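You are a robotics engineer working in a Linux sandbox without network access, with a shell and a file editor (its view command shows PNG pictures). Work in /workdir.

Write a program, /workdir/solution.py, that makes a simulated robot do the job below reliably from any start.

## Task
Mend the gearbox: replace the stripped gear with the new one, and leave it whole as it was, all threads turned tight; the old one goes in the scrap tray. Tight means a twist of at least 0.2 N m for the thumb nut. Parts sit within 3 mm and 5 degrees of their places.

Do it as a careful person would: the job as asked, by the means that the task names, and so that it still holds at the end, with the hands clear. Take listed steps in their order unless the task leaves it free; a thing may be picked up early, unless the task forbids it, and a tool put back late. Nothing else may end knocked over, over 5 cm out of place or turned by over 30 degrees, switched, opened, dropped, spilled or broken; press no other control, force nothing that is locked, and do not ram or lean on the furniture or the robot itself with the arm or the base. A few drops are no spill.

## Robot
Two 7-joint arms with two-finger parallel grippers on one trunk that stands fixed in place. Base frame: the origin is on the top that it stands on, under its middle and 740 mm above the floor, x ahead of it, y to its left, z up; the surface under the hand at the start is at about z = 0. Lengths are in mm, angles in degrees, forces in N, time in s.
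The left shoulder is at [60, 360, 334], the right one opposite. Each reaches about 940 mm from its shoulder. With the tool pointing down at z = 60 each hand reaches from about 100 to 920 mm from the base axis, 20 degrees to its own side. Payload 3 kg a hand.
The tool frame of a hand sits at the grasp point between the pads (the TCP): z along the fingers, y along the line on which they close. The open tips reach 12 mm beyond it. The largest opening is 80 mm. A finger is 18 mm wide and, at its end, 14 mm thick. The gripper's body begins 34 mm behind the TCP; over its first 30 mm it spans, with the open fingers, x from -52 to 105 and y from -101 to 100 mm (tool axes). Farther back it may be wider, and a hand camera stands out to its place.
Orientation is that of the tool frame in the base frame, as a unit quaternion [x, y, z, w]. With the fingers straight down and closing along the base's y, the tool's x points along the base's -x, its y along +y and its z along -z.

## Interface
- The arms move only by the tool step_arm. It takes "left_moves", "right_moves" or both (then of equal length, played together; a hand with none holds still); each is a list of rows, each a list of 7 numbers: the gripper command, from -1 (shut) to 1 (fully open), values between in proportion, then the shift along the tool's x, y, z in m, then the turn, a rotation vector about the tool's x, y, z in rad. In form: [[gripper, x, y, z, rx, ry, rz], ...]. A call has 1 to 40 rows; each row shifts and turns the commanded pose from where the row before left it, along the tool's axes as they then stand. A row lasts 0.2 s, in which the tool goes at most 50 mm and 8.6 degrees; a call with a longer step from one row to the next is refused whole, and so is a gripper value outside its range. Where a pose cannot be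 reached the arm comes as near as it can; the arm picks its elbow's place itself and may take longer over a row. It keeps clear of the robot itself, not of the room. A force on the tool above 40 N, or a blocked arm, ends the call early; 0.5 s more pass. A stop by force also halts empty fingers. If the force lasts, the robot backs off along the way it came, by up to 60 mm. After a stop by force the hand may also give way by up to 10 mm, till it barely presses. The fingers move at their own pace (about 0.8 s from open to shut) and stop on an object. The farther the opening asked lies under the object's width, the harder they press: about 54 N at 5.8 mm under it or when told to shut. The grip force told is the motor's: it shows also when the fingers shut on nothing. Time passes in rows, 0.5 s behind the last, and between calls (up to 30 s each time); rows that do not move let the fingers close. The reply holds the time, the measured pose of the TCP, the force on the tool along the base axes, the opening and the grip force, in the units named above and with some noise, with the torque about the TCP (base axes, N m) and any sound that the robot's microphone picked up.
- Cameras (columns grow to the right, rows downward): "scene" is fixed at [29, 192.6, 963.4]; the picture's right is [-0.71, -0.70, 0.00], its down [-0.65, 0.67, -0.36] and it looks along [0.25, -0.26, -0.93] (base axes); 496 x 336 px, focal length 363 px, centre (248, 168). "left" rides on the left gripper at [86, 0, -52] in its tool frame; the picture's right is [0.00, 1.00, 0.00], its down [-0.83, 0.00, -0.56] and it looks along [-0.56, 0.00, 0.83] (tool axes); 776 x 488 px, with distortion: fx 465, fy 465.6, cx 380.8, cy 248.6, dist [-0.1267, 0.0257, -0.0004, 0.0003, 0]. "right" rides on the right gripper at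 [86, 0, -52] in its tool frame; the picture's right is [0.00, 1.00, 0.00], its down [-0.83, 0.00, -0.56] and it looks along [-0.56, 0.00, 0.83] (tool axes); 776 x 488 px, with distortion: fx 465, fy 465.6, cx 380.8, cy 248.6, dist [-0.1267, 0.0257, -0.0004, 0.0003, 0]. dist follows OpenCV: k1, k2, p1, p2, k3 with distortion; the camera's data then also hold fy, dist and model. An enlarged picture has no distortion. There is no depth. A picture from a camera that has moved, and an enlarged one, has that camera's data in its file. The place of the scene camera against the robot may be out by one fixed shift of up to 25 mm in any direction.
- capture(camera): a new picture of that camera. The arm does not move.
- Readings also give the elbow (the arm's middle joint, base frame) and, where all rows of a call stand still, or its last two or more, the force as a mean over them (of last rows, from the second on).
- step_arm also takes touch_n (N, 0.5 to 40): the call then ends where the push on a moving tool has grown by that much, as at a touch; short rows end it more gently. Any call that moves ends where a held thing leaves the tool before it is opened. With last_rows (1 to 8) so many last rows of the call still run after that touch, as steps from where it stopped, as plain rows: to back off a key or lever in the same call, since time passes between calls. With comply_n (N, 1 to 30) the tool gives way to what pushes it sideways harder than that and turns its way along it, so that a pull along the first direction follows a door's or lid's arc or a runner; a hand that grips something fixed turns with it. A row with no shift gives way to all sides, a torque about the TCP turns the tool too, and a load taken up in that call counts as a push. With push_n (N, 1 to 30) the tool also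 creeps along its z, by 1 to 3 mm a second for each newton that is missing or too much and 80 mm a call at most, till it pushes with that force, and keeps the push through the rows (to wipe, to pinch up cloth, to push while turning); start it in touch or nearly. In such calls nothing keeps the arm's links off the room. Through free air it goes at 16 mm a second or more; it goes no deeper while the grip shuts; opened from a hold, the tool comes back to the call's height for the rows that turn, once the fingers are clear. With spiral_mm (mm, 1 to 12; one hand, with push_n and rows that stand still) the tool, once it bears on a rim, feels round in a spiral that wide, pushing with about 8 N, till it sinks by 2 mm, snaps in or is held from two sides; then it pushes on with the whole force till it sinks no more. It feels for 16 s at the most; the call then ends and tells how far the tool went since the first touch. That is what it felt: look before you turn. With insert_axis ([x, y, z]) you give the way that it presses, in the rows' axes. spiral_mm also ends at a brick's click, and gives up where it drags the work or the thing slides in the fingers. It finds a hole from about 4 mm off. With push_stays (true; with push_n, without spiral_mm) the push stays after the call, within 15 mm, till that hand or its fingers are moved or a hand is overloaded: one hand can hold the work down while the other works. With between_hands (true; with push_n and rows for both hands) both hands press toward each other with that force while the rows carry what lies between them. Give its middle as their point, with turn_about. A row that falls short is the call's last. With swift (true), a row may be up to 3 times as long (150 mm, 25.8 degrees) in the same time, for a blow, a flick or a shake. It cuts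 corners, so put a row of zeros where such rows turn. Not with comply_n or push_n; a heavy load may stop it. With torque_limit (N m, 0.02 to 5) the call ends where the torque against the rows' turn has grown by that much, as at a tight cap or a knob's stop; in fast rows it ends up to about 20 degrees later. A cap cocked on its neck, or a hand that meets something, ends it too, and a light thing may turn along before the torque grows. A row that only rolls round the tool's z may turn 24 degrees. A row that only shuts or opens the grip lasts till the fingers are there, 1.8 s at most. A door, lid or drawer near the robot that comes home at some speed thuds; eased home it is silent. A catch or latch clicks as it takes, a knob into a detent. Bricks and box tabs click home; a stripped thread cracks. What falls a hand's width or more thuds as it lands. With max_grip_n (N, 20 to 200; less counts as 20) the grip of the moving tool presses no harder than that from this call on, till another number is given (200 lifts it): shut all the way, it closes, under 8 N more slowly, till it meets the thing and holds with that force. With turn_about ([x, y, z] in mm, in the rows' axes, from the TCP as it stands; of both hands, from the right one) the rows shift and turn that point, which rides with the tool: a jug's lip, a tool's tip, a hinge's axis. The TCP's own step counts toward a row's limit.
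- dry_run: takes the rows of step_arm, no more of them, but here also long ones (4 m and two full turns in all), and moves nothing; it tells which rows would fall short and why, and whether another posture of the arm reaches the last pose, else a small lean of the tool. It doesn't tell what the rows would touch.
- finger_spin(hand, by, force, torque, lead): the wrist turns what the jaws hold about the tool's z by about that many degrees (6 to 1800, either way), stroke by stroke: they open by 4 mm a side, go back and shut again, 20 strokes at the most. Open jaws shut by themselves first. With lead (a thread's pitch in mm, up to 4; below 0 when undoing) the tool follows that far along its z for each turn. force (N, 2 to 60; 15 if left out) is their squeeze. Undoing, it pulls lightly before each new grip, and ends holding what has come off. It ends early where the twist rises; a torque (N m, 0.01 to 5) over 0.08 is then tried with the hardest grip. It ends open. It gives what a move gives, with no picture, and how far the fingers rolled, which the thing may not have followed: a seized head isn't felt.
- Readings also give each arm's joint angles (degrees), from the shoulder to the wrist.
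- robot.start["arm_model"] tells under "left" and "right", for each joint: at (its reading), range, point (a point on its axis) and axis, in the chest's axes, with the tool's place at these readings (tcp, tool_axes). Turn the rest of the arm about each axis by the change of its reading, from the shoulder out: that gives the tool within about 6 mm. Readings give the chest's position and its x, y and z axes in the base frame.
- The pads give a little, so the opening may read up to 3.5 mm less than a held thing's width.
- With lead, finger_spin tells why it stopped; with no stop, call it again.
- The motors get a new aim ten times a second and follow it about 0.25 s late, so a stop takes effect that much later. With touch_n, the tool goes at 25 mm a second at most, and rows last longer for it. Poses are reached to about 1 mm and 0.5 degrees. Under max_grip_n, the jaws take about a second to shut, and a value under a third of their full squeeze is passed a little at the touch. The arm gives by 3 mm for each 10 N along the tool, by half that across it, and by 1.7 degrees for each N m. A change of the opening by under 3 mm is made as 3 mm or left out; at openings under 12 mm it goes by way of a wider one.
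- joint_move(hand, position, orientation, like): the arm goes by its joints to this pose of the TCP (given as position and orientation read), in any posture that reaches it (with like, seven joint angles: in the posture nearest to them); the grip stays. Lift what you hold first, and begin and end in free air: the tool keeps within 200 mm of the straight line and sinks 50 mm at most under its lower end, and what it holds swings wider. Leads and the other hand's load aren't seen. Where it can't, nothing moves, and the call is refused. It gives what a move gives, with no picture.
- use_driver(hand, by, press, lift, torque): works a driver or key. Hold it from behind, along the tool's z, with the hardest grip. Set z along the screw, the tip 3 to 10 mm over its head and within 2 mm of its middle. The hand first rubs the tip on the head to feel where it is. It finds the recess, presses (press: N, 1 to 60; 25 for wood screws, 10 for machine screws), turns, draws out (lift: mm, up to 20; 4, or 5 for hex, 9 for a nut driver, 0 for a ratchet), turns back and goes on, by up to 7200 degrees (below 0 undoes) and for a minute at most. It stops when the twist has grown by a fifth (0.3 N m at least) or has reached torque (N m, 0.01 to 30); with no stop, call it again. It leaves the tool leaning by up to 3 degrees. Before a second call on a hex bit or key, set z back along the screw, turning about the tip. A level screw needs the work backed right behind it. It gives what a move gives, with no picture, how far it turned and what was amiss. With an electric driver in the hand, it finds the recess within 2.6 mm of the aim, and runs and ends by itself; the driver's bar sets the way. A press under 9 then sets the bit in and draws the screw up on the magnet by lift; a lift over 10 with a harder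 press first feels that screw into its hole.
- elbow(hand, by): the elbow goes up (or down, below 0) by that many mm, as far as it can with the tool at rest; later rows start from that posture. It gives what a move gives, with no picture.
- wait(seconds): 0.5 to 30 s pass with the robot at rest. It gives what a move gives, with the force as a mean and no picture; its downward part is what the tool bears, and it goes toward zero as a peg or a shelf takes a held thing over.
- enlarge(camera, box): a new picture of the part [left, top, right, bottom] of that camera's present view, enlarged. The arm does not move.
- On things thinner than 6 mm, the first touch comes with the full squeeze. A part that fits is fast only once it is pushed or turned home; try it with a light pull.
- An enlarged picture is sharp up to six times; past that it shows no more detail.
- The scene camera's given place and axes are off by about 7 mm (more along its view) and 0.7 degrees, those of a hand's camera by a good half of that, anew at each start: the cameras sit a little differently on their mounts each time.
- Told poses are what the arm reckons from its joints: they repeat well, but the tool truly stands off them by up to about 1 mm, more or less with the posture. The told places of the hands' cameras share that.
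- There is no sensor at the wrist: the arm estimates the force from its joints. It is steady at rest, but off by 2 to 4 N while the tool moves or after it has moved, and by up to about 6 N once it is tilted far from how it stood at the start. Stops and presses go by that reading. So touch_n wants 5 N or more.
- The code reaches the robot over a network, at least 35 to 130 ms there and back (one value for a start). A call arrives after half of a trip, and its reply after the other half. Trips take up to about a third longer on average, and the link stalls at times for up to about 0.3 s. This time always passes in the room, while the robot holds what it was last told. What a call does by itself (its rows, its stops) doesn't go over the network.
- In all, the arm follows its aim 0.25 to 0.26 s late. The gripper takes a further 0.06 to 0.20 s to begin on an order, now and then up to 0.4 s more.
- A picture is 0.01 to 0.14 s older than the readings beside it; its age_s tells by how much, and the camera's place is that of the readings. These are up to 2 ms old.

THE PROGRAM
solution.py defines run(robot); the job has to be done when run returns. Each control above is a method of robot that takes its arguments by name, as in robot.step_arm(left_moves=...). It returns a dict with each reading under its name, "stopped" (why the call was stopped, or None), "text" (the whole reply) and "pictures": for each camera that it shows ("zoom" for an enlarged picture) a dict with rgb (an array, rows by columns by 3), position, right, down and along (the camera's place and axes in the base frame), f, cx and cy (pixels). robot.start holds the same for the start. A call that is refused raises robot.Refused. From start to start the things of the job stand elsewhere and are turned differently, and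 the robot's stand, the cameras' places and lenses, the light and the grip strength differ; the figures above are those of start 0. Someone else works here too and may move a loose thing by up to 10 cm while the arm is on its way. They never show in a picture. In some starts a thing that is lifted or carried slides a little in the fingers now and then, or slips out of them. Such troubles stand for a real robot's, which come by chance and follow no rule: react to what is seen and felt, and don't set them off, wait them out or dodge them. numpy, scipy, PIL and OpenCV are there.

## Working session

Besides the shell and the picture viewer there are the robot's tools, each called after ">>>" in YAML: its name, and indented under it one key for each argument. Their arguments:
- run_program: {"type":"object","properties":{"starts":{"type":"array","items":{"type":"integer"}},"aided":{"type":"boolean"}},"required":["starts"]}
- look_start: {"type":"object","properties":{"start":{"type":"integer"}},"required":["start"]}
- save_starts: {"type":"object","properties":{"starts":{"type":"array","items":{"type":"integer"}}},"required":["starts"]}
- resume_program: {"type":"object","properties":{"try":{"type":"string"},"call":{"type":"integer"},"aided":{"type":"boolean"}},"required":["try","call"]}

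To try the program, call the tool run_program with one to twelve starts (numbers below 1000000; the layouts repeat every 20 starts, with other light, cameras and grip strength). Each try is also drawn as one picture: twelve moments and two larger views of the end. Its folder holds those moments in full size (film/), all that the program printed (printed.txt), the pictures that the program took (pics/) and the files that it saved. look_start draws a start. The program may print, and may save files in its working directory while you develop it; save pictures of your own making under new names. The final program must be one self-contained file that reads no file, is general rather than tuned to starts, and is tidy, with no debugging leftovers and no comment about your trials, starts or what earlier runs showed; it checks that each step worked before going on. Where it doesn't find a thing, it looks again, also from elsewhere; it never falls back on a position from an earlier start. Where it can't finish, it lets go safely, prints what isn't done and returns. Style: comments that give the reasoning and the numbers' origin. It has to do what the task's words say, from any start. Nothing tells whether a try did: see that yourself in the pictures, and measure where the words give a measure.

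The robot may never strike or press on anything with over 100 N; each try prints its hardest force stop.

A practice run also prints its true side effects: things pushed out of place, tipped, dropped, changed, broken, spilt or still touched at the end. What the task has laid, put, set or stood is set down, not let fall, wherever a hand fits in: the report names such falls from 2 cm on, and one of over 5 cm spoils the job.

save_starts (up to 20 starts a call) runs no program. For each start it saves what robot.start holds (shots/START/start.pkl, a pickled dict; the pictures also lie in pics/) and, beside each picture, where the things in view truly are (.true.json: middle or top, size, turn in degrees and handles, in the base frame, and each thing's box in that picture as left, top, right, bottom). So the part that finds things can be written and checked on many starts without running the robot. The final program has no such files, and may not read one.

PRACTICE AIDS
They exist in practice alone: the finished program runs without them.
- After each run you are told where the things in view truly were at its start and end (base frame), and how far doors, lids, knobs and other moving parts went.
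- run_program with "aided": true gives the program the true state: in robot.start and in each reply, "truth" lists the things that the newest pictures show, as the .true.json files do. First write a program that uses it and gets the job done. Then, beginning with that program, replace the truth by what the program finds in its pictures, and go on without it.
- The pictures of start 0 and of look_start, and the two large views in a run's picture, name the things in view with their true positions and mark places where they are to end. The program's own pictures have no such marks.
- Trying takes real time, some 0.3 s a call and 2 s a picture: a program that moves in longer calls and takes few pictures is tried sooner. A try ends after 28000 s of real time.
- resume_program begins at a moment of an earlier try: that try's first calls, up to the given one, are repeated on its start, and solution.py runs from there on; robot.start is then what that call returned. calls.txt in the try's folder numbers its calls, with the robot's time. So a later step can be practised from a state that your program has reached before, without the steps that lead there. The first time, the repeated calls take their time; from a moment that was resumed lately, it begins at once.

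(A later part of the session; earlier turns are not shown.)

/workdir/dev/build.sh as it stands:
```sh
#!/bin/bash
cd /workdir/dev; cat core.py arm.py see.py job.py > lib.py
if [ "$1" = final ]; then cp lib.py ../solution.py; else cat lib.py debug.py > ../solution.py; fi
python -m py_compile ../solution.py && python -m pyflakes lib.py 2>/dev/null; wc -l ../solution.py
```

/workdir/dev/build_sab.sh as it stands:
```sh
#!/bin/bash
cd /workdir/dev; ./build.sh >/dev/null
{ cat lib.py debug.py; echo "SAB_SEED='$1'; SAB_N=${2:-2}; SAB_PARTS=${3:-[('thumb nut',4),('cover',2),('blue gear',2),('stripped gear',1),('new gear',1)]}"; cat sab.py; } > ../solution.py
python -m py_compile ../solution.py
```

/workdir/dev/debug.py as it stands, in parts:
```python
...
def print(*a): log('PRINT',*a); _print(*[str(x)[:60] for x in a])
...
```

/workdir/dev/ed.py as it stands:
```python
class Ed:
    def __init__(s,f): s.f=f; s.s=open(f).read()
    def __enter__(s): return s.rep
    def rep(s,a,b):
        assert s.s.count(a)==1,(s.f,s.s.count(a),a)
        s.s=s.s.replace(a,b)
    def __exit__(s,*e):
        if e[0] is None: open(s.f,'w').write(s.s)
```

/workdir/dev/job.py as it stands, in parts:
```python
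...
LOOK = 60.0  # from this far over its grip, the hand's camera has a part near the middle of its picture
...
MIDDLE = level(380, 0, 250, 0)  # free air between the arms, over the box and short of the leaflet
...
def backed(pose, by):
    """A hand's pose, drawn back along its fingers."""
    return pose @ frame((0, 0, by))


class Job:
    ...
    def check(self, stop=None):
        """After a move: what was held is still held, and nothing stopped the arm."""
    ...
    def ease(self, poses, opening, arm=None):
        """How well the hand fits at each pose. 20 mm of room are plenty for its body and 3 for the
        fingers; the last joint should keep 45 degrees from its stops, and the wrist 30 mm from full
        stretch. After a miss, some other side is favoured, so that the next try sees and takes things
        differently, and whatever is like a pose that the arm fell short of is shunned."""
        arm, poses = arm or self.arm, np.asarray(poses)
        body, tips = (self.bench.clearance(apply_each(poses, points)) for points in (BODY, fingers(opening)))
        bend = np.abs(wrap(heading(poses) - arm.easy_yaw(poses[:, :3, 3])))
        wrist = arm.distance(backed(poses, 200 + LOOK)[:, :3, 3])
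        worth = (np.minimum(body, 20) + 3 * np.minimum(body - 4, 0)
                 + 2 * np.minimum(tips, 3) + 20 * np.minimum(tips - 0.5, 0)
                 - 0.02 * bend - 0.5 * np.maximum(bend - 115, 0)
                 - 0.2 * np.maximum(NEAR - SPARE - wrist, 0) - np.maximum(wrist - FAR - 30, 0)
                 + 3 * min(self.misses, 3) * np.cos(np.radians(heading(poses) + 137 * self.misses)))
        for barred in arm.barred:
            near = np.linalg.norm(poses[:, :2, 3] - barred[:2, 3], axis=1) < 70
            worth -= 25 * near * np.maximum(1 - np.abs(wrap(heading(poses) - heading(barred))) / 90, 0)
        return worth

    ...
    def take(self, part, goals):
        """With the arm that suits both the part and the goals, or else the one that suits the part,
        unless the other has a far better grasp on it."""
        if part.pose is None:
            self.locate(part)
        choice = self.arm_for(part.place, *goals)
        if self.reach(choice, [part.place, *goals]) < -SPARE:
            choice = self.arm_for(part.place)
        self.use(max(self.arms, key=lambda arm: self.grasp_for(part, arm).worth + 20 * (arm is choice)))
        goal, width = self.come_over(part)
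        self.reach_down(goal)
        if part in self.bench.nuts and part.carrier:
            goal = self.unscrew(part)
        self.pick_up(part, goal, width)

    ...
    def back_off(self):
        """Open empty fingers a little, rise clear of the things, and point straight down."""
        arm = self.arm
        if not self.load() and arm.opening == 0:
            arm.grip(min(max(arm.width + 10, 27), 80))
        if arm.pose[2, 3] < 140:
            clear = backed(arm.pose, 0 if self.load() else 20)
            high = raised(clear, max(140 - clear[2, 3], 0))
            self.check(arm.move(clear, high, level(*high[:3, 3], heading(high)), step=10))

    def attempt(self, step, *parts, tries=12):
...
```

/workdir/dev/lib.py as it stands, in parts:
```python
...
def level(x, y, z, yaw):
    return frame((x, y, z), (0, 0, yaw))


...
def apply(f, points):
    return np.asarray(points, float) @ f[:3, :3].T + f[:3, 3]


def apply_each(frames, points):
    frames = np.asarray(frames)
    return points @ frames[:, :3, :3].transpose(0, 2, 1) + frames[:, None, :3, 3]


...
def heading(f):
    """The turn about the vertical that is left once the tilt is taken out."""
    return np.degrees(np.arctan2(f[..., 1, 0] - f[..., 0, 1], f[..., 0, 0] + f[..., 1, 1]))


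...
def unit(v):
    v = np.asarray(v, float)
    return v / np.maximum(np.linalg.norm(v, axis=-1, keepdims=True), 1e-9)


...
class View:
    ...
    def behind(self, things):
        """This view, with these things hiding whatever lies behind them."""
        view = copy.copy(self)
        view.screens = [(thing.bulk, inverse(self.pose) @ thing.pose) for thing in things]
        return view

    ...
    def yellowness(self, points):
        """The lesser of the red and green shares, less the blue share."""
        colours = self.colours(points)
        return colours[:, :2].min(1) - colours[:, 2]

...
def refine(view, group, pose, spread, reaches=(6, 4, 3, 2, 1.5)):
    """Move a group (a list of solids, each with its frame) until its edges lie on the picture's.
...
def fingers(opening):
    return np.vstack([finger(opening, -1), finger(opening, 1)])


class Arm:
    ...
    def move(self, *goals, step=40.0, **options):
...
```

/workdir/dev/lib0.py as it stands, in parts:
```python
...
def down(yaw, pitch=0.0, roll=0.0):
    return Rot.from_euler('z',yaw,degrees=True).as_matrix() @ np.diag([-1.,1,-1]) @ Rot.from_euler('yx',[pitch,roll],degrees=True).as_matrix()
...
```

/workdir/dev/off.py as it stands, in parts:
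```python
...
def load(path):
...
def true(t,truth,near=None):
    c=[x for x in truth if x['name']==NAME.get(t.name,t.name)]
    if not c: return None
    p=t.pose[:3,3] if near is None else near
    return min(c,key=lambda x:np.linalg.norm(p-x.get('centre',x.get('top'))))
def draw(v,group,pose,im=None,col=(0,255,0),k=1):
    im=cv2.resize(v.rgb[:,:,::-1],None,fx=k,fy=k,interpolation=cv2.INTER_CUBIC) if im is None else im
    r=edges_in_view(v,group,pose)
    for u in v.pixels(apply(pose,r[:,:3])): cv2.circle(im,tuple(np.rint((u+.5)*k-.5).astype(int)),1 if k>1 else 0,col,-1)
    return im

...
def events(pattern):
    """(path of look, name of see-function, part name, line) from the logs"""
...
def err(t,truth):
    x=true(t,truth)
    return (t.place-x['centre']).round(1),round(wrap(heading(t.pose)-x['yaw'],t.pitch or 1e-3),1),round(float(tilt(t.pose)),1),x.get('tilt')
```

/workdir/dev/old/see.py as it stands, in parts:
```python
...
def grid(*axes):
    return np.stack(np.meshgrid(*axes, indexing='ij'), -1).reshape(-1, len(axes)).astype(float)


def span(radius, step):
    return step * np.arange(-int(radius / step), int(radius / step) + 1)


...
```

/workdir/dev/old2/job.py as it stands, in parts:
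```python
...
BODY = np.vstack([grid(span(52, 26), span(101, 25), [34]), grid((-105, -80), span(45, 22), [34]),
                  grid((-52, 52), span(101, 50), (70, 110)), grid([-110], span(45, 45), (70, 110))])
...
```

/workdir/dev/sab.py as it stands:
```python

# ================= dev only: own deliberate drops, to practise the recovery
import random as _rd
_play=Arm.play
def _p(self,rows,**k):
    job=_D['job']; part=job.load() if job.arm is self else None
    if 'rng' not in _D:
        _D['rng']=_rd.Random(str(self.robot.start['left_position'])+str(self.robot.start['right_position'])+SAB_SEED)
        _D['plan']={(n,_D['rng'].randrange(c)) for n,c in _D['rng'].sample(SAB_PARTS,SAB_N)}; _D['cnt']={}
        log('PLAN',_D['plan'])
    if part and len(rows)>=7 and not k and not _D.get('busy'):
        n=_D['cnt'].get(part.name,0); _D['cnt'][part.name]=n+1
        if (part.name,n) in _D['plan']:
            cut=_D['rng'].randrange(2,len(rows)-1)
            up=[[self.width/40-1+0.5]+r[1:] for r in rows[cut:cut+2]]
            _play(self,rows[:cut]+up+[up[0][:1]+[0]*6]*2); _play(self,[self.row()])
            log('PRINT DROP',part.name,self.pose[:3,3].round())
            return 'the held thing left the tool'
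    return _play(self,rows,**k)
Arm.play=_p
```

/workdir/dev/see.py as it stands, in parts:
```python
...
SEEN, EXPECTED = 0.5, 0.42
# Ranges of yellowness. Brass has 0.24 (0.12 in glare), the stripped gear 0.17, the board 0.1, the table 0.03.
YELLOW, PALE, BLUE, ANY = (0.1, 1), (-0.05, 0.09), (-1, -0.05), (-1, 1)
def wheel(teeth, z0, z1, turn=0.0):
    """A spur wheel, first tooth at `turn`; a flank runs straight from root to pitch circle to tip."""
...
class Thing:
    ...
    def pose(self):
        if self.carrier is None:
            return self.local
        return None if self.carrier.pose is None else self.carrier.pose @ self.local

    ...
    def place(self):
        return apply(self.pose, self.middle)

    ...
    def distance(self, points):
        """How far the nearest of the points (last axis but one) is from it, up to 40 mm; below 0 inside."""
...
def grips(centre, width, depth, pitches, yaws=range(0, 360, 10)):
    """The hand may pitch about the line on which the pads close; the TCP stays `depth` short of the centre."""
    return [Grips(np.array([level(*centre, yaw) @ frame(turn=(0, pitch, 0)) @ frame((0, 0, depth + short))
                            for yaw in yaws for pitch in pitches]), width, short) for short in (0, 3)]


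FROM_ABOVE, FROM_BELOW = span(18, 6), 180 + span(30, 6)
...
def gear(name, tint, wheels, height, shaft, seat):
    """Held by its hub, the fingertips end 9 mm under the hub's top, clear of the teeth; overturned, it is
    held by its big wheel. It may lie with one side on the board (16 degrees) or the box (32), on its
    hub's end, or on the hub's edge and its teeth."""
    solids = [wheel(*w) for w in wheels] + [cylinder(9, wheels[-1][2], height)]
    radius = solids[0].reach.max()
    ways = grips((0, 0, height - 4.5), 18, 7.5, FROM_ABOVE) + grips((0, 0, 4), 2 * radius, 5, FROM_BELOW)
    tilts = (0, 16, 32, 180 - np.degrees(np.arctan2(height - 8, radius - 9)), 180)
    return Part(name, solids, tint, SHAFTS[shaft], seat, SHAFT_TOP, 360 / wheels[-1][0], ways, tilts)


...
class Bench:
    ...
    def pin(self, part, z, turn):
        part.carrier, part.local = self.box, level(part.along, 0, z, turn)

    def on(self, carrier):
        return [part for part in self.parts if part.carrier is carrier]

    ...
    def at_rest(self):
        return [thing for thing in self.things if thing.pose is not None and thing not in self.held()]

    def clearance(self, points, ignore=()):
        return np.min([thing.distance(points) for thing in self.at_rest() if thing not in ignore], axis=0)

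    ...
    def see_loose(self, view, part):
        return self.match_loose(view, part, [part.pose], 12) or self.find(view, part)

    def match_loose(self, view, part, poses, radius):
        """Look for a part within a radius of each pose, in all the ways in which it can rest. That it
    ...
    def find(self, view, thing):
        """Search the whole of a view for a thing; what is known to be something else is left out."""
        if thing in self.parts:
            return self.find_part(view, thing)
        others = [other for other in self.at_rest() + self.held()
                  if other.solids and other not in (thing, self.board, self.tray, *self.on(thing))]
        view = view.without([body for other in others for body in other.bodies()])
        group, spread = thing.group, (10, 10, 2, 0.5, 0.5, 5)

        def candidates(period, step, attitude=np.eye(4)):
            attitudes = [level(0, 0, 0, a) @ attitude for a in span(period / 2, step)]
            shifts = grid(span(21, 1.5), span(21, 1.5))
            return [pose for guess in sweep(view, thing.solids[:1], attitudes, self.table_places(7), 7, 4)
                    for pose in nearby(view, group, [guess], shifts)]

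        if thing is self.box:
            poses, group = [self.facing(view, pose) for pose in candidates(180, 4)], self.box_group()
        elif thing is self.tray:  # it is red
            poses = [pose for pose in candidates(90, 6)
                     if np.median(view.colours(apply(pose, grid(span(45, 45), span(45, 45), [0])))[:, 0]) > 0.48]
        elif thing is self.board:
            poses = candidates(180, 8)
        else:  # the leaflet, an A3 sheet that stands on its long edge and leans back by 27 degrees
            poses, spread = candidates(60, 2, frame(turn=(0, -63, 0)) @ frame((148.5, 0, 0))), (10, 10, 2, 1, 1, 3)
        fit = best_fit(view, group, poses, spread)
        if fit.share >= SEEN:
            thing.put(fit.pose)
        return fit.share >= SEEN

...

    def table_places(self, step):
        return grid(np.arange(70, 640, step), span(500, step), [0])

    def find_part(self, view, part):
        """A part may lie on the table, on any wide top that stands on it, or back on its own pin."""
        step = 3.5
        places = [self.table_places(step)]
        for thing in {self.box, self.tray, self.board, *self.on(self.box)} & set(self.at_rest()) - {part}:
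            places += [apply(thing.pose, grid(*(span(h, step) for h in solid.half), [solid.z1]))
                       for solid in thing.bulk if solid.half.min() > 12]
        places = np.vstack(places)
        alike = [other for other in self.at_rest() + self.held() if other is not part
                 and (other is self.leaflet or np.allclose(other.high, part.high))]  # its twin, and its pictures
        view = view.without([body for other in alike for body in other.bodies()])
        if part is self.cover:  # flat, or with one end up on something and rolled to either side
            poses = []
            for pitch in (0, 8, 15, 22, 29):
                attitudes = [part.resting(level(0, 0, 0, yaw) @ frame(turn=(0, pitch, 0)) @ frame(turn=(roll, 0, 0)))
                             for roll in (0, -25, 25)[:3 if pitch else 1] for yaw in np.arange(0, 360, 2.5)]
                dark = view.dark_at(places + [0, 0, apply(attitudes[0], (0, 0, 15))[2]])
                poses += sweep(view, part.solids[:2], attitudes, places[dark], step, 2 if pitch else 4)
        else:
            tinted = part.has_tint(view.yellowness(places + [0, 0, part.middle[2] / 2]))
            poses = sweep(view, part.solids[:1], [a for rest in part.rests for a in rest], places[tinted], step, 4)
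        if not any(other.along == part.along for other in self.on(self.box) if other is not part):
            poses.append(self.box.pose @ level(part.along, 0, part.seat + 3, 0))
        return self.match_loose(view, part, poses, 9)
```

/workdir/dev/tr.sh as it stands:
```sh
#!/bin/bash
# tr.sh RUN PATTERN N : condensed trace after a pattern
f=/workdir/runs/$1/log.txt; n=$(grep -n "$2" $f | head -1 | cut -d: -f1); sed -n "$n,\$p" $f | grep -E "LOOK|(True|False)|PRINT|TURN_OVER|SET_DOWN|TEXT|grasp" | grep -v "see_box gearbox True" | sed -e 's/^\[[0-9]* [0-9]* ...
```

```bash
cd /workdir/runs && n=$(grep -n "DROP" 037_start15/log.txt | head -1 | cut -d: -f1); sed -n "$((n-6)),\$p" 037_start15/log.txt | cut -c1-230 | head -50
```

```text
[119 327s]   see_box gearbox True at [ 284. -121.   39.] err [-0.   0.1 -0. ] yaw 0.8 tilt 0.3/0   0.4s [0.8,red0.88,str0.85,blu0.81,gre0.9]
[120 327s] LOOK 22
[120 327s]   see_held cover True at [ 283. -121.   91.] err [ 0.1 -0.3  0.8] yaw 0.9 tilt 0.4/0  [  0.7   2.4 -20.7   0.2   0.1  90. ] 0.1s [0.67]
[120 327s] SET_DOWN cover
[121 332s]    l n=6  [ 267.3 -176.1  109.4] yaw -140.7 tilt 0.3 w 41.1 F [1.1, 0.8, 0.2] T 0.05 j [ 60  24   8 122  -6  34 -67] ely 176 
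[122 333s]    l n=1  [ 267.3 -176.1  109.4] yaw -140.7 tilt 0.3 w 0.0 F [1.2, 0.8, 0.1] T 0.05 j [ 60  24   8 122  -6  34 -67] ely 176 
[122 333s] PRINT DROP cover [ 267. -176.  109.]
[123 334s]    l n=2  [ 267.3 -176.1  109.4] yaw -140.7 tilt 0.3 w 0.0 F [1.0, 0.9, -0.1] T 0.05 j [ 60  24   8 122  -6  34 -67] ely 176 
[123 334s] PRINT the cover slipped out of the fingers
[123 334s] BACK_OFF
[124 335s]    l n=1  [ 267.4 -176.1  109.4] yaw -140.7 tilt 0.3 w 27.0 F [1.5, 0.9, 0.0] T 0.04 j [ 60  24   8 122  -6  34 -67] ely 176 
[125 336s]    l n=6  [ 266.7 -175.7  140.6] yaw -140.7 tilt 0.3 w 27.0 F [-0.6, -1.0, -0.8] T 0.02 j [ 60  20   9 122  -6  37 -68] ely 192 
[125 336s] SET_ASIDE cover
[125 336s] SEARCH cover
[126 342s]    l n=23  [350.9  -0.7 410.6] yaw 0.1 tilt 30.3 w 27.0 F [-0.9, 0.1, 0.0] T -0.04 j [ 44  -4  -2 110  20  96  40] ely 318 
[127 342s] LOOK 23
[127 342s]   find cover True at [ 254. -183.   10.] err [1.  0.9 0.1] yaw 0.5 tilt 0.1/0   24.6s [0.61,0.68,0.71,0.13,0.17,0.19,0.3,0.27,0.36,0.3,0.35,0.4,0.62,0.68,0.71,0.21,0.21,0.22,0.46,0.51,0.61,0.33,0.32,0.48,0.44,0.0,0.0,0.
[127 342s]     grasp l 13 [ 250. -183.   23.] yaw -137 tilt 18 askew 18 w 22 body 16.0 tips 3.2
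[127 342s]     grasp r -16 [ 252. -181.   21.] yaw 43 tilt 0 askew 0 w 22 body 4.0 tips 3.0
[127 342s]     grasp l 13 [ 250. -183.   23.] yaw -137 tilt 18 askew 18 w 22 body 16.0 tips 3.2
[128 372s]    l n=23  [ 237.  -196.9   79.6] yaw -136.5 tilt 17.9 w 31.0 F [0.1, -2.3, -0.4] T -0.06 j [ 67  33   9 111 -28  49 -41] ely 134 
[129 372s] LOOK 24
[129 372s]   see_loose cover True at [ 251. -180.   17.] err [-1.6  4.5  6.6] yaw -179.3 tilt 0.1/0   1.2s [0.42,0.6,0.58]
[129 372s]     grasp l 8 [ 251. -183.   30.] yaw -136 tilt 18 askew 18 w 22 body 21.0 tips 3.2
[130 375s]    l n=4  [ 237.8 -196.4   86.9] yaw -136.4 tilt 18.3 w 31.0 F [-0.7, -1.9, -1.2] T -0.17 j [ 67  32   9 111 -28  50 -41] ely 138 
[131 375s] LOOK 25
[131 375s]   see_loose cover True at [ 251. -178.   19.] err [-2.3  5.7  8.5] yaw -179.3 tilt 0.0/0   1.2s [0.28,0.59,0.43]
[131 375s]     grasp l 8 [ 250. -182.   32.] yaw -136 tilt 18 askew 18 w 22 body 23.0 tips 3.2
[132 377s]    l n=2  [ 243.1 -188.2   59.7] yaw -136.5 tilt 18.0 w 31.0 F [-1.3, -1.7, 0.9] T 0.0 j [ 67  34   8 112 -29  46 -40] ely 130 
[133 379s]    l n=8 {'touch_n': 8} [ 250.6 -182.7   31.8] yaw -135.9 tilt 17.8 w 31.0 F [-0.7, -1.9, 1.8] T 0.0 j [ 68  37   6 112 -29  43 -39] ely 120 
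[133 379s] PICK_UP cover
[134 380s]    l n=1 {'max_grip_n': 40} [ 250.6 -182.7   31.8] yaw -135.9 tilt 17.8 w 20.6 F [-0.6, -2.2, 1.5] T 0.01 j [ 68  37   6 112 -29  43 -39] ely 120 
[135 382s]    l n=6 {'touch_n': 10} [ 250.6 -182.2   52.1] yaw -135.9 tilt 17.8 w 20.6 F [-0.8, -2.3, -2.0] T -0.02 j [ 67  34   6 113 -28  44 -40] ely 129 
[136 382s] LOOK 26
[136 382s]   see_held cover False at [ 251. -178.   39.] err [-1.8  5.6  8.8] yaw -178.9 tilt 0.3/0  [  4.1  -2.4 -22.6  14.1 -14.1 -89.2] 0.1s [0.47]
[136 382s] SET_DOWN cover
[137 386s]    l n=5  [ 222.9 -200.3   58.5] yaw -135.2 tilt 18.3 w 20.6 F [0.8, -1.8, -0.4] T 0.17 j [ 70  35   8 110 -28  48 -38] ely 122 
[138 387s]    l n=2  [ 224.  -199.8   37.8] yaw -134.9 tilt 18.0 w 20.6 F [-1.0, -1.7, -0.4] T 0.05 j [ 70  38   7 110 -28  46 -37] ely 114 
[139 389s]    l n=10 {'touch_n': 6} [ 223.3 -201.3   31.6] yaw -134.9 tilt 17.9 w 20.6 F [-0.1, -1.8, 1.8] T 0.12 j [ 70  39   7 109 -29  45 -36] ely 111 STOP stopped in row 6 (left hand): the force on the tool changed by as much 
[140 390s]    l n=6 {'touch_n': 9} [ 223.4 -200.3   31.7] yaw -134.9 tilt 17.9 w 20.6 F [0.0, -2.2, 1.1] T 0.06 j [ 70  39   7 109 -29  45 -36] ely 111 STOP stopped in row 3 (left hand): the force on the tool changed by as much as
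[140 390s]   -> feel_down 8.94
[141 391s]    l n=1  [ 223.4 -200.2   31.6] yaw -134.9 tilt 17.9 w 30.6 F [0.4, -2.2, 0.8] T 0.08 j [ 70  39   7 109 -29  45 -36] ely 111 
[142 392s] TEXT left hand out of reach, approached as far as the arm can: row 4 (row 4: the arm would meet the other arm; short by 9.0 mm and 0.0 degrees)
[142 392s]    l n=4  [ 212.6 -211.2   79.9] yaw -134.9 tilt 17.9 w 30.6 F [-0.4, -1.5, -1.1] T 0.02 j [ 70  34   9 109 -27  51 -38] ely 127 
[142 392s] PRINT the left hand cannot get there
[142 392s] BACK_OFF
[143 393s] TEXT left hand out of reach, approached as far as the arm can: row 1 (row 1: the arm would meet the other arm; short by 7.0 mm and 0.0 degrees)
[143 393s]    l n=11  [ 212.6 -211.1   79.7] yaw -134.9 tilt 17.9 w 30.6 F [-0.1, -1.7, -0.9] T 0.03 j [ 70  34   9 109 -27  51 -38] ely 127 
[143 393s] PRINT the left hand cannot get there
[143 393s] BACK_OFF
```

```bash
cd /workdir/dev && cat off.py m.py && ./tr.sh 037_start10 "DROP blue" 14 200; python - <<'EOF'
import pickle,glob
d=pickle.load(open(sorted(glob.glob('/workdir/runs/037_start10/v*.pkl'))[-1],'rb'))
print([x for x in d['truth'] if 'blue' in x['name']])
EOF
python m.py /workdir/runs/037_start9 v035 1 776 && cp v.png v9.png; python m.py /workdir/runs/037_start15 v023,v024 2 776 && cp v.png v15.png
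```

```text
"""offline: rebuild a Bench and View from a saved look"""
import sys,pickle,glob,cv2,numpy as np
sys.path.insert(0,'/workdir/dev')
import lib
from lib import *
np.set_printoptions(suppress=True,precision=2,linewidth=200)
class FakeArm(Arm):
    def __init__(s,d):
        s.side=d['side']; s.sign=1 if s.side=='left' else -1; s.shoulder=np.array([60.,360*s.sign]); s.pose=d['pose']; s.mount=d['mount']; s.width=d['width']; s.calibrated=d['calibrated']
def load(path):
    d=pickle.load(open(path+'.pkl','rb')); pic=dict(d['pic']); pic['rgb']=cv2.imread(path+'.png')[:,:,::-1]
    arm=FakeArm(d); v=View(pic); v.hand,v.pose=arm.pose,arm.pose@arm.mount
    v=v.without([apply(arm.pose,finger(arm.width,s)) for s in(-1,1)],3 if arm.calibrated else 40)
    b=Bench()
    st=d['state']
    for t,(n,c,l) in zip(b.things[:4]+b.parts,st[:4]+st[-8:]):
        t.carrier={'box':b.box,'hand':arm,None:None}[c]; t.local=l
    return b,v,arm,d['truth']
def looks(pattern):
    for f in sorted(glob.glob(f'/workdir/runs/{pattern}/v*.pkl')): yield f[:-4]
def state(path): return pickle.load(open(path+'.pkl','rb'))
NAME={'gearbox':'gearbox base','cover':'clear cover','scrap tray':'scrap','leaflet':'gearbox leaflet'}
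def true(t,truth,near=None):
    c=[x for x in truth if x['name']==NAME.get(t.name,t.name)]
    if not c: return None
    p=t.pose[:3,3] if near is None else near
    return min(c,key=lambda x:np.linalg.norm(p-x.get('centre',x.get('top'))))
def draw(v,group,pose,im=None,col=(0,255,0),k=1):
    im=cv2.resize(v.rgb[:,:,::-1],None,fx=k,fy=k,interpolation=cv2.INTER_CUBIC) if im is None else im
    r=edges_in_view(v,group,pose)
    for u in v.pixels(apply(pose,r[:,:3])): cv2.circle(im,tuple(np.rint((u+.5)*k-.5).astype(int)),1 if k>1 else 0,col,-1)
    return im

import re
def events(pattern):
    """(path of look, name of see-function, part name, line) from the logs"""
    for f in sorted(glob.glob(f'/workdir/runs/{pattern}/log.txt')):
        n=None
        for l in open(f):
            m=re.search(r'LOOK (\d+)',l)
            if m: n=int(m[1])
            m=re.search(r'\]   (see_\w+|find) (.+?) (True|False)',l)
            if m: yield f[:-7]+f'v{n:03}',m[1],m[2],l.strip()
def err(t,truth):
    x=true(t,truth)
    return (t.place-x['centre']).round(1),round(wrap(heading(t.pose)-x['yaw'],t.pitch or 1e-3),1),round(float(tilt(t.pose)),1),x.get('tilt')
import sys,cv2,numpy as np
d=sys.argv[1]; n=sys.argv[2].split(','); cols=int(sys.argv[3]) if len(sys.argv)>3 else 2; w=int(sys.argv[4]) if len(sys.argv)>4 else 776
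h=int(w*488/776)
ims=[]
for k in n:
    im=cv2.imread(f'{d}/x_{k}.png') 
    if im is None: im=cv2.imread(f'{d}/{k}.png')
    s=min(w/im.shape[1],h/im.shape[0]); im=cv2.resize(im,None,fx=s,fy=s,interpolation=cv2.INTER_AREA)
    c=np.zeros((h,w,3),'uint8'); c[:im.shape[0],:im.shape[1]]=im[:h,:w]
    cv2.putText(c,k,(5,20),0,0.6,(0,255,255),2); ims.append(c)
while len(ims)%cols: ims.append(ims[0]*0)
cv2.imwrite('/workdir/dev/v.png',np.vstack([np.hstack(ims[i:i+cols]) for i in range(0,len(ims),cols)]))
 PRINT DROP blue gear [281. 37. 100.] PRINT the blue gear slipped out of the fingers 
LOOK 32 find blue gear False 4.1s [0.36,0.0,0.0,0.0,0.0,0.45,0.48,0.53,0.57,0.0,0.0,0.38,0.0,0.0,0.25,0.27,0.48,0.47,0.44,0.46,0.14,0.14,0.32,0.34,0.33,0.34,0.33,0.26,0.35,0.25,0.32,0. 
LOOK 33 find blue gear False 4.2s [0.39,0.25,0.27,0.34,0.33,0.28,0.32,0.33,0.41,0.37,0.37,0.34,0.36,0.43,0.4,0.39,0.32,0.38,0.34,0.36,0.25,0.3,0.0,0.0,0.0,0.0,0.0,0.48,0.42,0.41,0.44,0 
LOOK 34 find blue gear False 3.5s [0.33,0.34,0.33,0.34,0.33,0.36,0.34,0.28,0.32,0.36,0.44,0.0,0.0,0.0,0.0,0.0,0.32,0.32,0.06,0.06,0.0,0.0,0.35,0.0,0.0,0.0,0.0,0.37,0.42,0.26,0.22,0.0,0 
LOOK 35 find blue gear False 4.4s [0.23,0.0,0.0,0.0,0.0,0.29,0.37,0.21,0.18,0.0,0.0,0.25,0.22,0.25,0.26,0.26,0.23,0.25,0.28,0.25,0.17,0.19,0.21,0.24,0.25,0.26,0.27,0.29,0.3,0.21,0.24,0 
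LOOK 36 find blue gear False 4.7s [0.22,0.0,0.0,0.3,0.29,0.48,0.45,0.28,0.32,0.14,0.14,0.28,0.29,0.33,0.33,0.3,0.29,0.37,0.25,0.27,0.25,0.24,0.35,0.0,0.0,0.0,0.0,0.27,0.32,0.31,0.32,0. PRINT the blue gear is nowhere to be seen 
LOOK 37 find blue gear False 4.2s [0.38,0.0,0.0,0.0,0.0,0.31,0.36,0.49,0.54,0.0,0.0,0.25,0.29,0.33,0.37,0.32,0.29,0.29,0.28,0.33,0.24,0.29,0.22,0.0,0.0,0.28,0.31,0.4,0.39,0.38,0.45,0.2 
LOOK 38 find blue gear False 3.9s [0.34,0.23,0.26,0.37,0.38,0.39,0.39,0.42,0.37,0.38,0.4,0.58,0.0,0.0,0.0,0.0,0.49,0.55,0.48,0.59,0.0,0.0,0.42,0.0,0.0,0.27,0.24,0.55,0.53,0.31,0.42,0.0 
LOOK 39 find blue gear False 3.2s [0.0,0.0,0.0,0.0,0.0,0.28,0.29,0.22,0.0,0.0,0.0,0.44,0.36,0.44,0.34,0.34,0.31,0.35,0.24,0.29,0.38,0.47,0.35,0.29,0.31,0.35,0.37,0.35,0.35,0.3,0.35,0.3 
LOOK 40 find blue gear False 3.7s [0.0,0.0,0.0,0.0,0.0,0.31,0.33,0.36,0.43,0.0,0.0,0.27,0.22,0.25,0.23,0.25,0.25,0.25,0.28,0.27,0.19,0.19,0.27,0.3,0.28,0.31,0.35,0.35,0.37,0.27,0.27,0. 
LOOK 41 find blue gear False 3.9s [0.27,0.32,0.36,0.35,0.31,0.3,0.33,0.27,0.31,0.27,0.27,0.31,0.0,0.0,0.31,0.31,0.42,0.46,0.33,0.33,0.0,0.0,0.43,0.0,0.0,0.0,0.0,0.38,0.45,0.42,0.36,0.0 PRINT the blue gear is nowhere to be seen 
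LOOK 42 find blue gear False 3.7s [0.35,0.31,0.35,0.42,0.43,0.34,0.42,0.39,0.37,0.32,0.33,0.47,0.0,0.0,0.0,0.0,0.51,0.56,0.6,0.52,0.0,0.0,0.27,0.23,0.19,0.27,0.27,0.26,0.27,0.26,0.31,0 
LOOK 43 find blue gear False 3.6s [0.0,0.0,0.0,0.0,0.0,0.21,0.22,0.0,0.0,0.0,0.0,0.29,0.3,0.32,0.33,0.35,0.33,0.34,0.27,0.32,0.31,0.41,0.41,0.33,0.41,0.34,0.39,0.29,0.33,0.25,0.23,0.35 
LOOK 44 find blue gear False 3.4s [0.24,0.0,0.0,0.0,0.0,0.29,0.43,0.26,0.24,0.0,0.0,0.3,0.21,0.19,0.23,0.22,0.22,0.25,0.28,0.3,0.17,0.2,0.3,0.0,0.0,0.48,0.46,0.39,0.42,0.26,0.32,0.0,0. 
[{'name': 'blue gear', 'centre': [284.0, 37.0, 59.0], 'size': [59.0, 59.0, 20.0], 'yaw': -103.0, 'tilt': 60, 'foot_top_z': [27.0, 91.0]}][ WARN:0@0.006] global loadsave.cpp:275 findDecoder imread_('/workdir/runs/037_start9/x_v035.png'): can't open/read file: check file path/integrity
[ WARN:0@0.007] global loadsave.cpp:275 findDecoder imread_('/workdir/runs/037_start15/x_v023.png'): can't open/read file: check file path/integrity
[ WARN:0@0.015] global loadsave.cpp:275 findDecoder imread_('/workdir/runs/037_start15/x_v024.png'): can't open/read file: check file path/integrity
```

View /workdir/dev/v9.png

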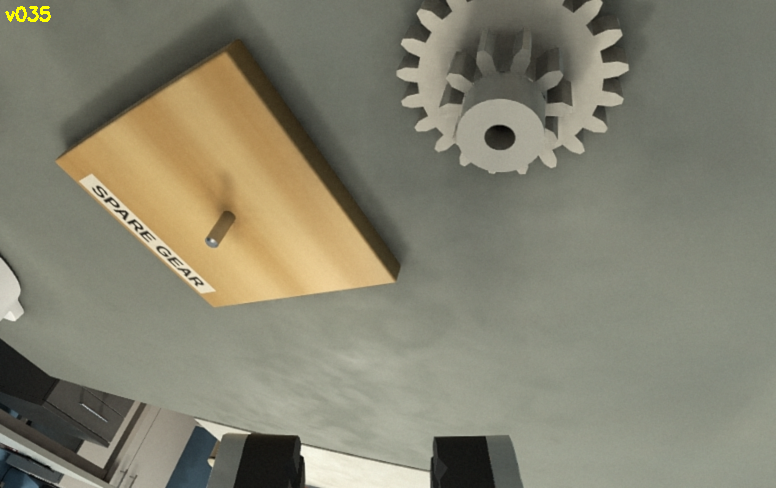

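View /workdir/dev/v15.png

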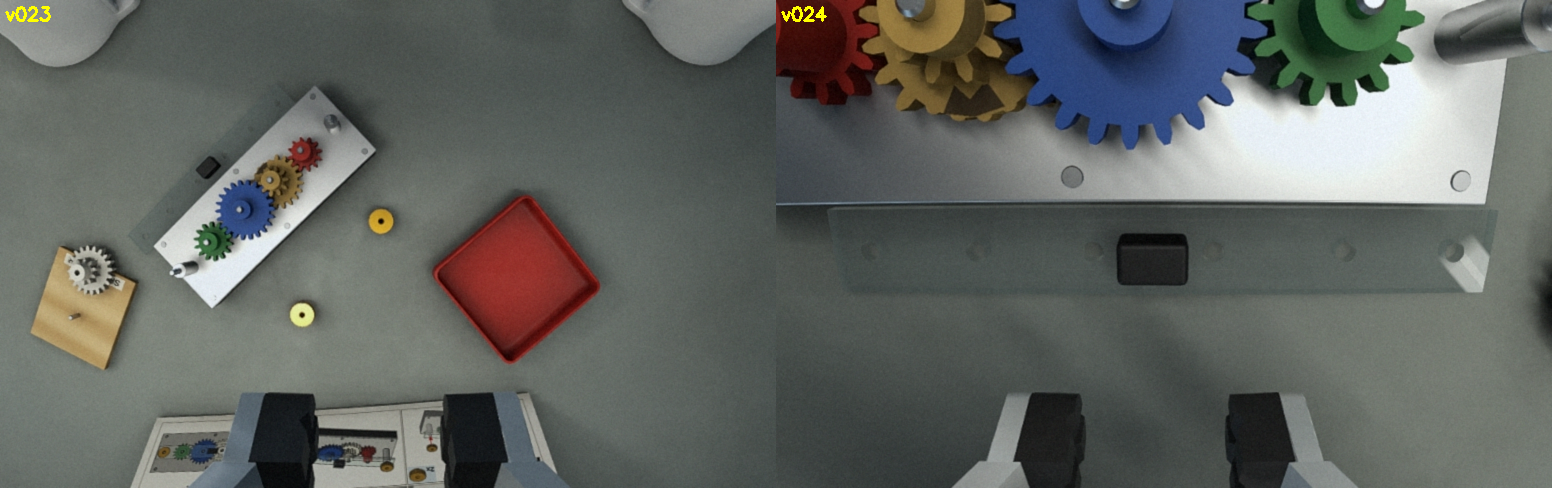

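View /workdir/runs/037_start10/v033.png

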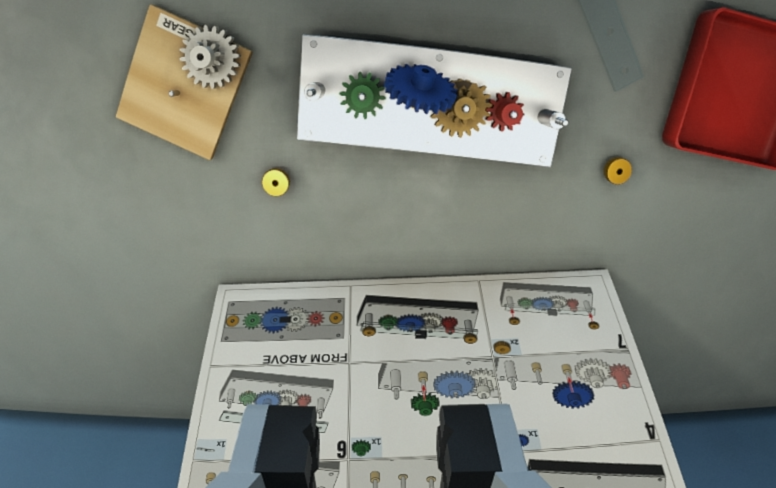

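```bash
cd /workdir/dev && cat > t60.py <<'EOF'
from off import *
b,v,arm,tr=load('/workdir/runs/037_start15/v024')
c=b.cover; p0=c.pose.copy(); x=true(c,tr); print(x, c.place)
clear=v.behind([b.box]+b.on(b.box))
im=draw(clear,c.group,p0,k=2,col=(0,0,255))
f=refine(clear,c.group,p0,(5,5,3,.2,.2,8)); print(f.share,f.weight,apply(f.pose,c.middle),heading(f.pose))
im=draw(clear,c.group,f.pose,im,k=2,col=(0,255,0))
b.see_loose(v,c); print(err(c,tr))
im2=draw(clear,c.group,c.pose,k=2,col=(0,255,255))
cv2.imwrite('v.png',np.vstack([im[330:650],im2[330:650]]))
EOF
python t60.py
```

```text
{'name': 'clear cover', 'centre': [253.0, -184.0, 10.0], 'size': [232.0, 30.0, 19.0], 'yaw': -47.0, 'tilt': 0, 'foot_top_z': [0.0, 19.0]} [ 254.   -183.12   10.11]
0.29595015576323985 -33.400000000000006 [ 254.09 -182.54   10.55] -46.28332862861774
(array([-1.6,  4.5,  6.6]), np.float64(-179.3), 0.1, 0)
```

View /workdir/dev/v.png

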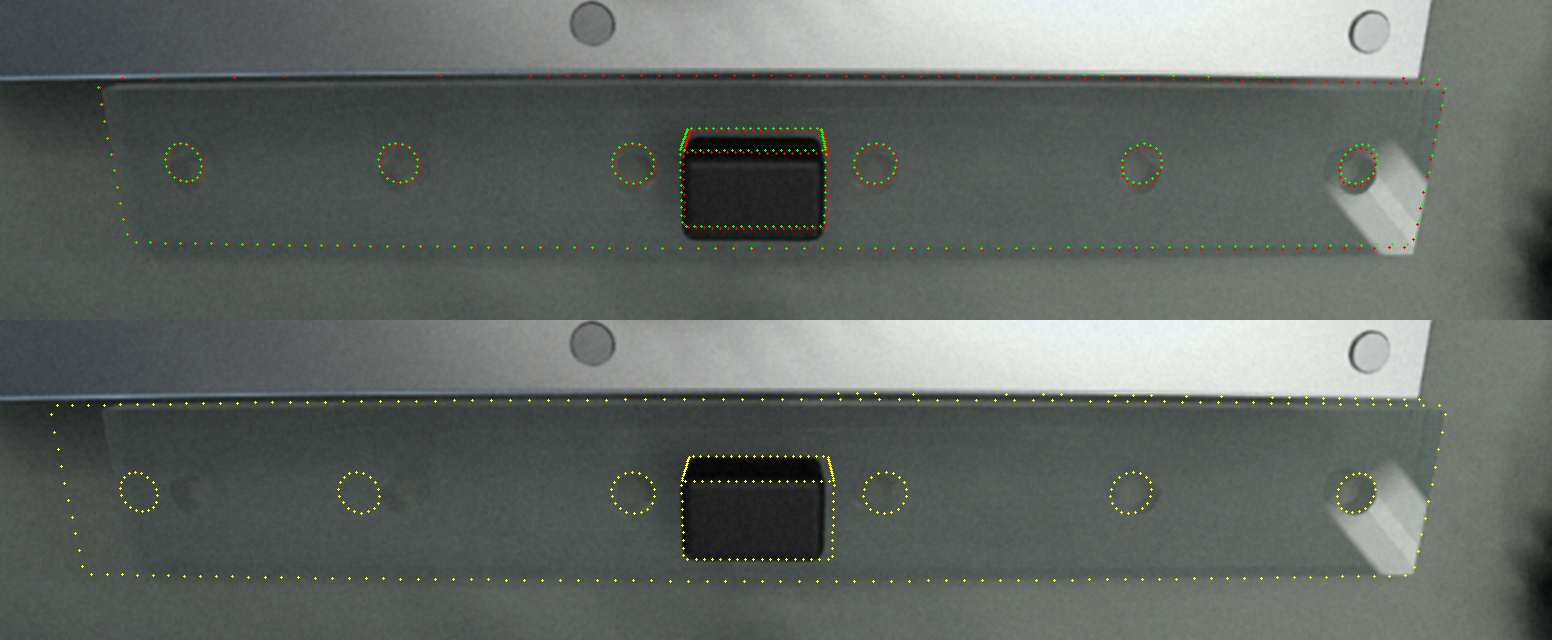

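```bash
cd /workdir/dev && cat > /tmp/e3.py <<'EOF'
from ed import Ed
with Ed('see.py') as rep:
    rep('''    """Held by its hub, the fingertips end 9 mm under the hub's top, clear of the teeth; overturned, it is
    held by its big wheel. It may lie with one side on the board (16 degrees) or the box (32), on its
    hub's end, or on the hub's edge and its teeth."""''','''    """Held by its hub, the fingertips end 9 mm under the hub's top, clear of the teeth; on edge or
    overturned, it is held by its big wheel. It may lie with one side on the board (16 degrees) or the
    box (32), lean on a shaft, or lie on its hub's end, or on the hub's edge and its teeth."""''')
    rep('''    ways = grips((0, 0, height - 4.5), 18, 7.5, FROM_ABOVE) + grips((0, 0, 4), 2 * radius, 5, FROM_BELOW)
    tilts = (0, 16, 32, 180 - np.degrees(np.arctan2(height - 8, radius - 9)), 180)
''','''    ways = (grips((0, 0, height - 4.5), 18, 7.5, FROM_ABOVE) + grips((0, 0, 4), 2 * radius, 5, FROM_BELOW)
            + grips((0, 0, 4), 2 * radius, 5, (-72, -60, -48, 48, 60, 72)))
    tilts = (0, 16, 32, 48, 64, 180 - np.degrees(np.arctan2(height - 8, radius - 9)), 180)
''')
    rep('''        return self.match_loose(view, part, [part.pose], 12) or self.find(view, part)
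''','''        """Where it was, or else as far round that as it may have been moved, and a part's length more."""
        places = self.lying_places(part)
        near = np.linalg.norm(places[:, :2] - part.place[:2], axis=1) < 140
        return self.match_loose(view, part, [part.pose], 12) or self.find_part(view, part, places[near])
''')
    rep('''            return self.find_part(view, thing)
''','''            return self.find_part(view, thing, self.lying_places(thing))
''')
    rep('''    def table_places(self, step):
        return grid(np.arange(70, 640, step), span(500, step), [0])

    def find_part(self, view, part):
        """A part may lie on the table, on any wide top that stands on it, or back on its own pin."""
        step = 3.5
        places = [self.table_places(step)]
        for thing in {self.box, self.tray, self.board, *self.on(self.box)} & set(self.at_rest()) - {part}:
            places += [apply(thing.pose, grid(*(span(h, step) for h in solid.half), [solid.z1]))
                       for solid in thing.bulk if solid.half.min() > 12]
        places = np.vstack(places)
        alike''','''    def table_places(self, step):
        places = grid(np.arange(70, 640, step), span(500, step), [0])
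        return places[self.stands.distance(places[:, None]) > 0]

    def lying_places(self, part):
        """A part may lie on the table, or on any wide top that stands on it."""
        places = [self.table_places(FINE)]
        for thing in (self.box, self.tray, self.board, *self.on(self.box)):
            if thing is not part and thing.pose is not None:
                places += [apply(thing.pose, grid(*(span(h, FINE) for h in solid.half), [solid.z1]))
                           for solid in thing.bulk if solid.half.min() > 12]
        return np.vstack(places)

    def find_part(self, view, part, places):
        """Search these places for a part, and its own pin."""
        alike''')
    rep("places[dark], step, 2 if pitch else 4)","places[dark], FINE, 2 if pitch else 4)")
    rep("places[tinted], step, 4)","places[tinted], FINE, 4)")
    rep('''# Ranges of yellowness.''','''FINE = 3.5  # the grid on which parts are searched for: under the pitch of their teeth
# Ranges of yellowness.''')
with Ed('job.py') as rep:
    rep('''        body, tips = (self.bench.clearance(apply_each(poses, points)) for points in (BODY, fingers(opening)))
''','''        body, tips = (self.bench.clearance(apply_each(poses, points)) for points in (BODY, fingers(opening)))
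        body = np.minimum(body, self.bench.stands.distance(apply_each(backed(poses, 2 * LOOK), BODY)))  # the forearm
''')
    rep('''        unless the other has a far better grasp on it."""
        if part.pose is None:
''','''        unless the other has a far better grasp on it. After three misses its place is in doubt."""
        if part.pose is None or part.carrier is None and self.misses % 4 == 3:
''')
    rep('''        """Open empty fingers a little, rise clear of the things, and point straight down."""''',
'''        """Open empty fingers a little, rise clear of the things, and point straight down. Where the other
        arm is in the way of that, rise toward the middle."""''')
    rep('''            self.check(arm.move(clear, high, level(*high[:3, 3], heading(high)), step=10))
''','''            upright = level(*high[:3, 3], heading(high))
            try:
                stop = arm.move(clear, high, upright, step=10)
            except Trouble:
                stop = arm.move(level(*30 * unit((MIDDLE - upright)[:2, 3]), 0, 0) @ upright, step=10)
            self.check(stop)
''')
EOF
PYTHONPATH=. python /tmp/e3.py && ./build.sh && cat > t61.py <<'EOF'
from off import *
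import time
b,v,arm,tr=load('/workdir/runs/037_start9/v035'); t=time.time(); print(b.see_loose(v,b.new), err(b.new,tr), time.time()-t)
for k in range(32,40):
    b,v,arm,tr=load(f'/workdir/runs/037_start10/v{k:03}'); t=time.time(); r=b.find(v,b.blue); print(k,r, r and err(b.blue,tr), round(time.time()-t,1))
EOF
python t61.py
```

```text
1700 ../solution.py
True (array([-0.2, -0. ,  0.7]), np.float64(0.5), 0.0, 0) 9.121410369873047
32 False False 5.7
33 False False 6.1
34 False False 5.6
35 True (array([0.9, 1.2, 5. ]), np.float64(6.9), 61.0, 60) 5.8
36 True (array([ 1.1, -1.7, -1.7]), np.float64(6.6), 60.4, 60) 6.1
37 False False 5.8
38 True (array([  1.6,   2.7, -29.7]), np.float64(6.3), 53.9, 60) 5.4
39 False False 5.2
```

```bash
cd /workdir/dev && cat > t62.py <<'EOF'
from off import *
import time,random,os
from multiprocessing import Pool
cv2.setNumThreads(1)
ev=[e for p in ('034_*','036_*','037_*') for e in events(p) if e[1] in('see_loose','find') and e[2] in('blue gear','new gear','stripped gear')]
ev=[e for e in ev if not ('037_start10' in e[0] and 'False' in e[3])]
random.seed(1); random.shuffle(ev); ev=ev[:170]
def f(e):
    b,v,arm,tr=load(e[0]); p=[t for t in b.parts if t.name==e[2]][0]
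    t=time.time(); r=b.see_loose(v,p) if e[1]=='see_loose' else b.find(v,p)
    was='True' in e[3]
    if not r: return (e[0][14:],e[1],e[2],'MISS' if was else 'miss',time.time()-t)
    if true(p,tr) is None: return (e[0][14:],e[1],e[2],'NOTRUTH',p.place,time.time()-t)
    d,y,tl,tt=err(p,tr)
    bad=np.abs(d).max()>(3 if e[1]=='see_loose' else 8) or abs(tl-(tt or 0))>5
    return (e[0][14:],e[1],e[2],'BAD' if bad else 'ok',d,y,tl,tt,e[3][e[3].find('err'):][:50],time.time()-t)
with Pool(2) as P: R=P.map(f,ev)
print(len(R),sum(r[3]=='ok' for r in R),np.mean([r[-1] for r in R]))
for r in R:
    if r[3] not in('ok','miss'): print(*r[:-1])
EOF
OMP_NUM_THREADS=1 timeout 570 python t62.py
```

```text
170 151 3.852224415891311
036_start3/v034 see_loose stripped gear BAD [ 1.7 -3.1  1.3] -0.1 0.1 0 err [ 1.7 -3.1  1.3] yaw -0.1 tilt 0.1/0   2.0s [0
037_start7/v068 see_loose stripped gear BAD [-4.  -1.2  1.1] 0.1 0.0 0 err [-4.  -1.2  1.1] yaw 0.1 tilt 0.0/0   1.7s [0.
036_start14/v030 see_loose stripped gear BAD [ 248.7 -258.1   12. ] 2.3 59.6 130 err [ 220.  -336.7    2.1] yaw 5.0 tilt 122.9/130 
036_start14/v062 see_loose stripped gear BAD [ 0.2 -4.2  0.7] 0.0 0.0 0 err [ 0.2 -4.2  0.7] yaw 0.0 tilt 0.0/0   1.8s [0.
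034_start16/v030 see_loose stripped gear BAD [ 1.  -3.7  0.5] -0.1 0.1 0 err [ 1.  -3.7  0.5] yaw -0.1 tilt 0.3/0   2.1s [0
034_start7/v036 see_loose stripped gear BAD [-4.  -0.6  1.2] -0.3 0.1 0 err [-4.  -0.6  1.2] yaw -0.3 tilt 0.2/0   1.8s [0
036_start14/v035 see_loose stripped gear BAD [ 0.5 -3.5  0.2] 0.3 0.1 0 err [ 0.5 -3.5  0.2] yaw 0.3 tilt 0.1/0   1.6s [0.
037_start16/v062 see_loose stripped gear BAD [-0.7 -3.6  0.3] 0.1 0.0 0 err [-0.7 -3.6  0.3] yaw 0.1 tilt 0.0/0   1.5s [0.
037_start6/v042 see_loose stripped gear BAD [-0.6 -3.3  1.4] 0.1 0.1 0 err [-0.6 -3.3  1.4] yaw 0.1 tilt 0.1/0   1.9s [0.
037_start2/v029 find stripped gear BAD [ -0.8   5.8 -19.9] -0.2 1.5 0 err [ -0.8   5.8 -19.9] yaw -0.2 tilt 1.5/0   7.0s
037_start7/v045 see_loose stripped gear BAD [-4.7 -1.6 -0.7] -7.3 40.4 40 err [-4.7 -1.6 -0.7] yaw -7.3 tilt 40.4/40   2.2s 
034_start16/v065 see_loose stripped gear BAD [ 1.3 -3.7  2.4] 0.0 0.0 0 err [ 1.3 -3.6  2. ] yaw 0.0 tilt 0.5/0   2.0s [0.
037_start4/v035 see_loose stripped gear BAD [ 0.6 -3.5  1.3] 0.0 0.1 0 err [ 0.6 -3.5  1.3] yaw 0.0 tilt 0.1/0   1.9s [0.
034_start4/v054 see_loose stripped gear BAD [ 2.1 -5.2  0.2] -0.3 0.0 0 err [ 2.1 -5.3  0.3] yaw -0.3 tilt 0.2/0   1.9s [0
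034_start17/v054 see_loose stripped gear BAD [ 4.1 -4.8  0.8] -0.7 0.0 0 err [ 4.1 -4.8  0.8] yaw -0.8 tilt 0.2/0   1.9s [0
036_start11/v038 see_loose stripped gear BAD [-1.4  3.1  0.7] -0.1 0.0 0 err [-1.4  3.1  0.7] yaw -0.1 tilt 0.0/0   2.2s [0
036_start3/v057 see_loose stripped gear BAD [-0.4 -3.3  0.6] 0.6 0.0 0 err [-0.4 -3.3  0.6] yaw 0.6 tilt 0.0/0   1.9s [0.
037_start7/v044 see_loose stripped gear BAD [-5.  -0.9 -0.6] -7.3 40.4 40 err [-5.  -0.9 -0.6] yaw -7.3 tilt 40.4/40   2.2s 
037_start2/v040 find blue gear BAD [ 1.2  0.1 -9.1] 7.6 0.4 0 err [ 1.2  0.1 -9.1] yaw 7.6 tilt 0.4/0   3.7s [0.
```

```bash
cd /workdir/dev && ./build_sab.sh b 2
```

```text
(no output)
```

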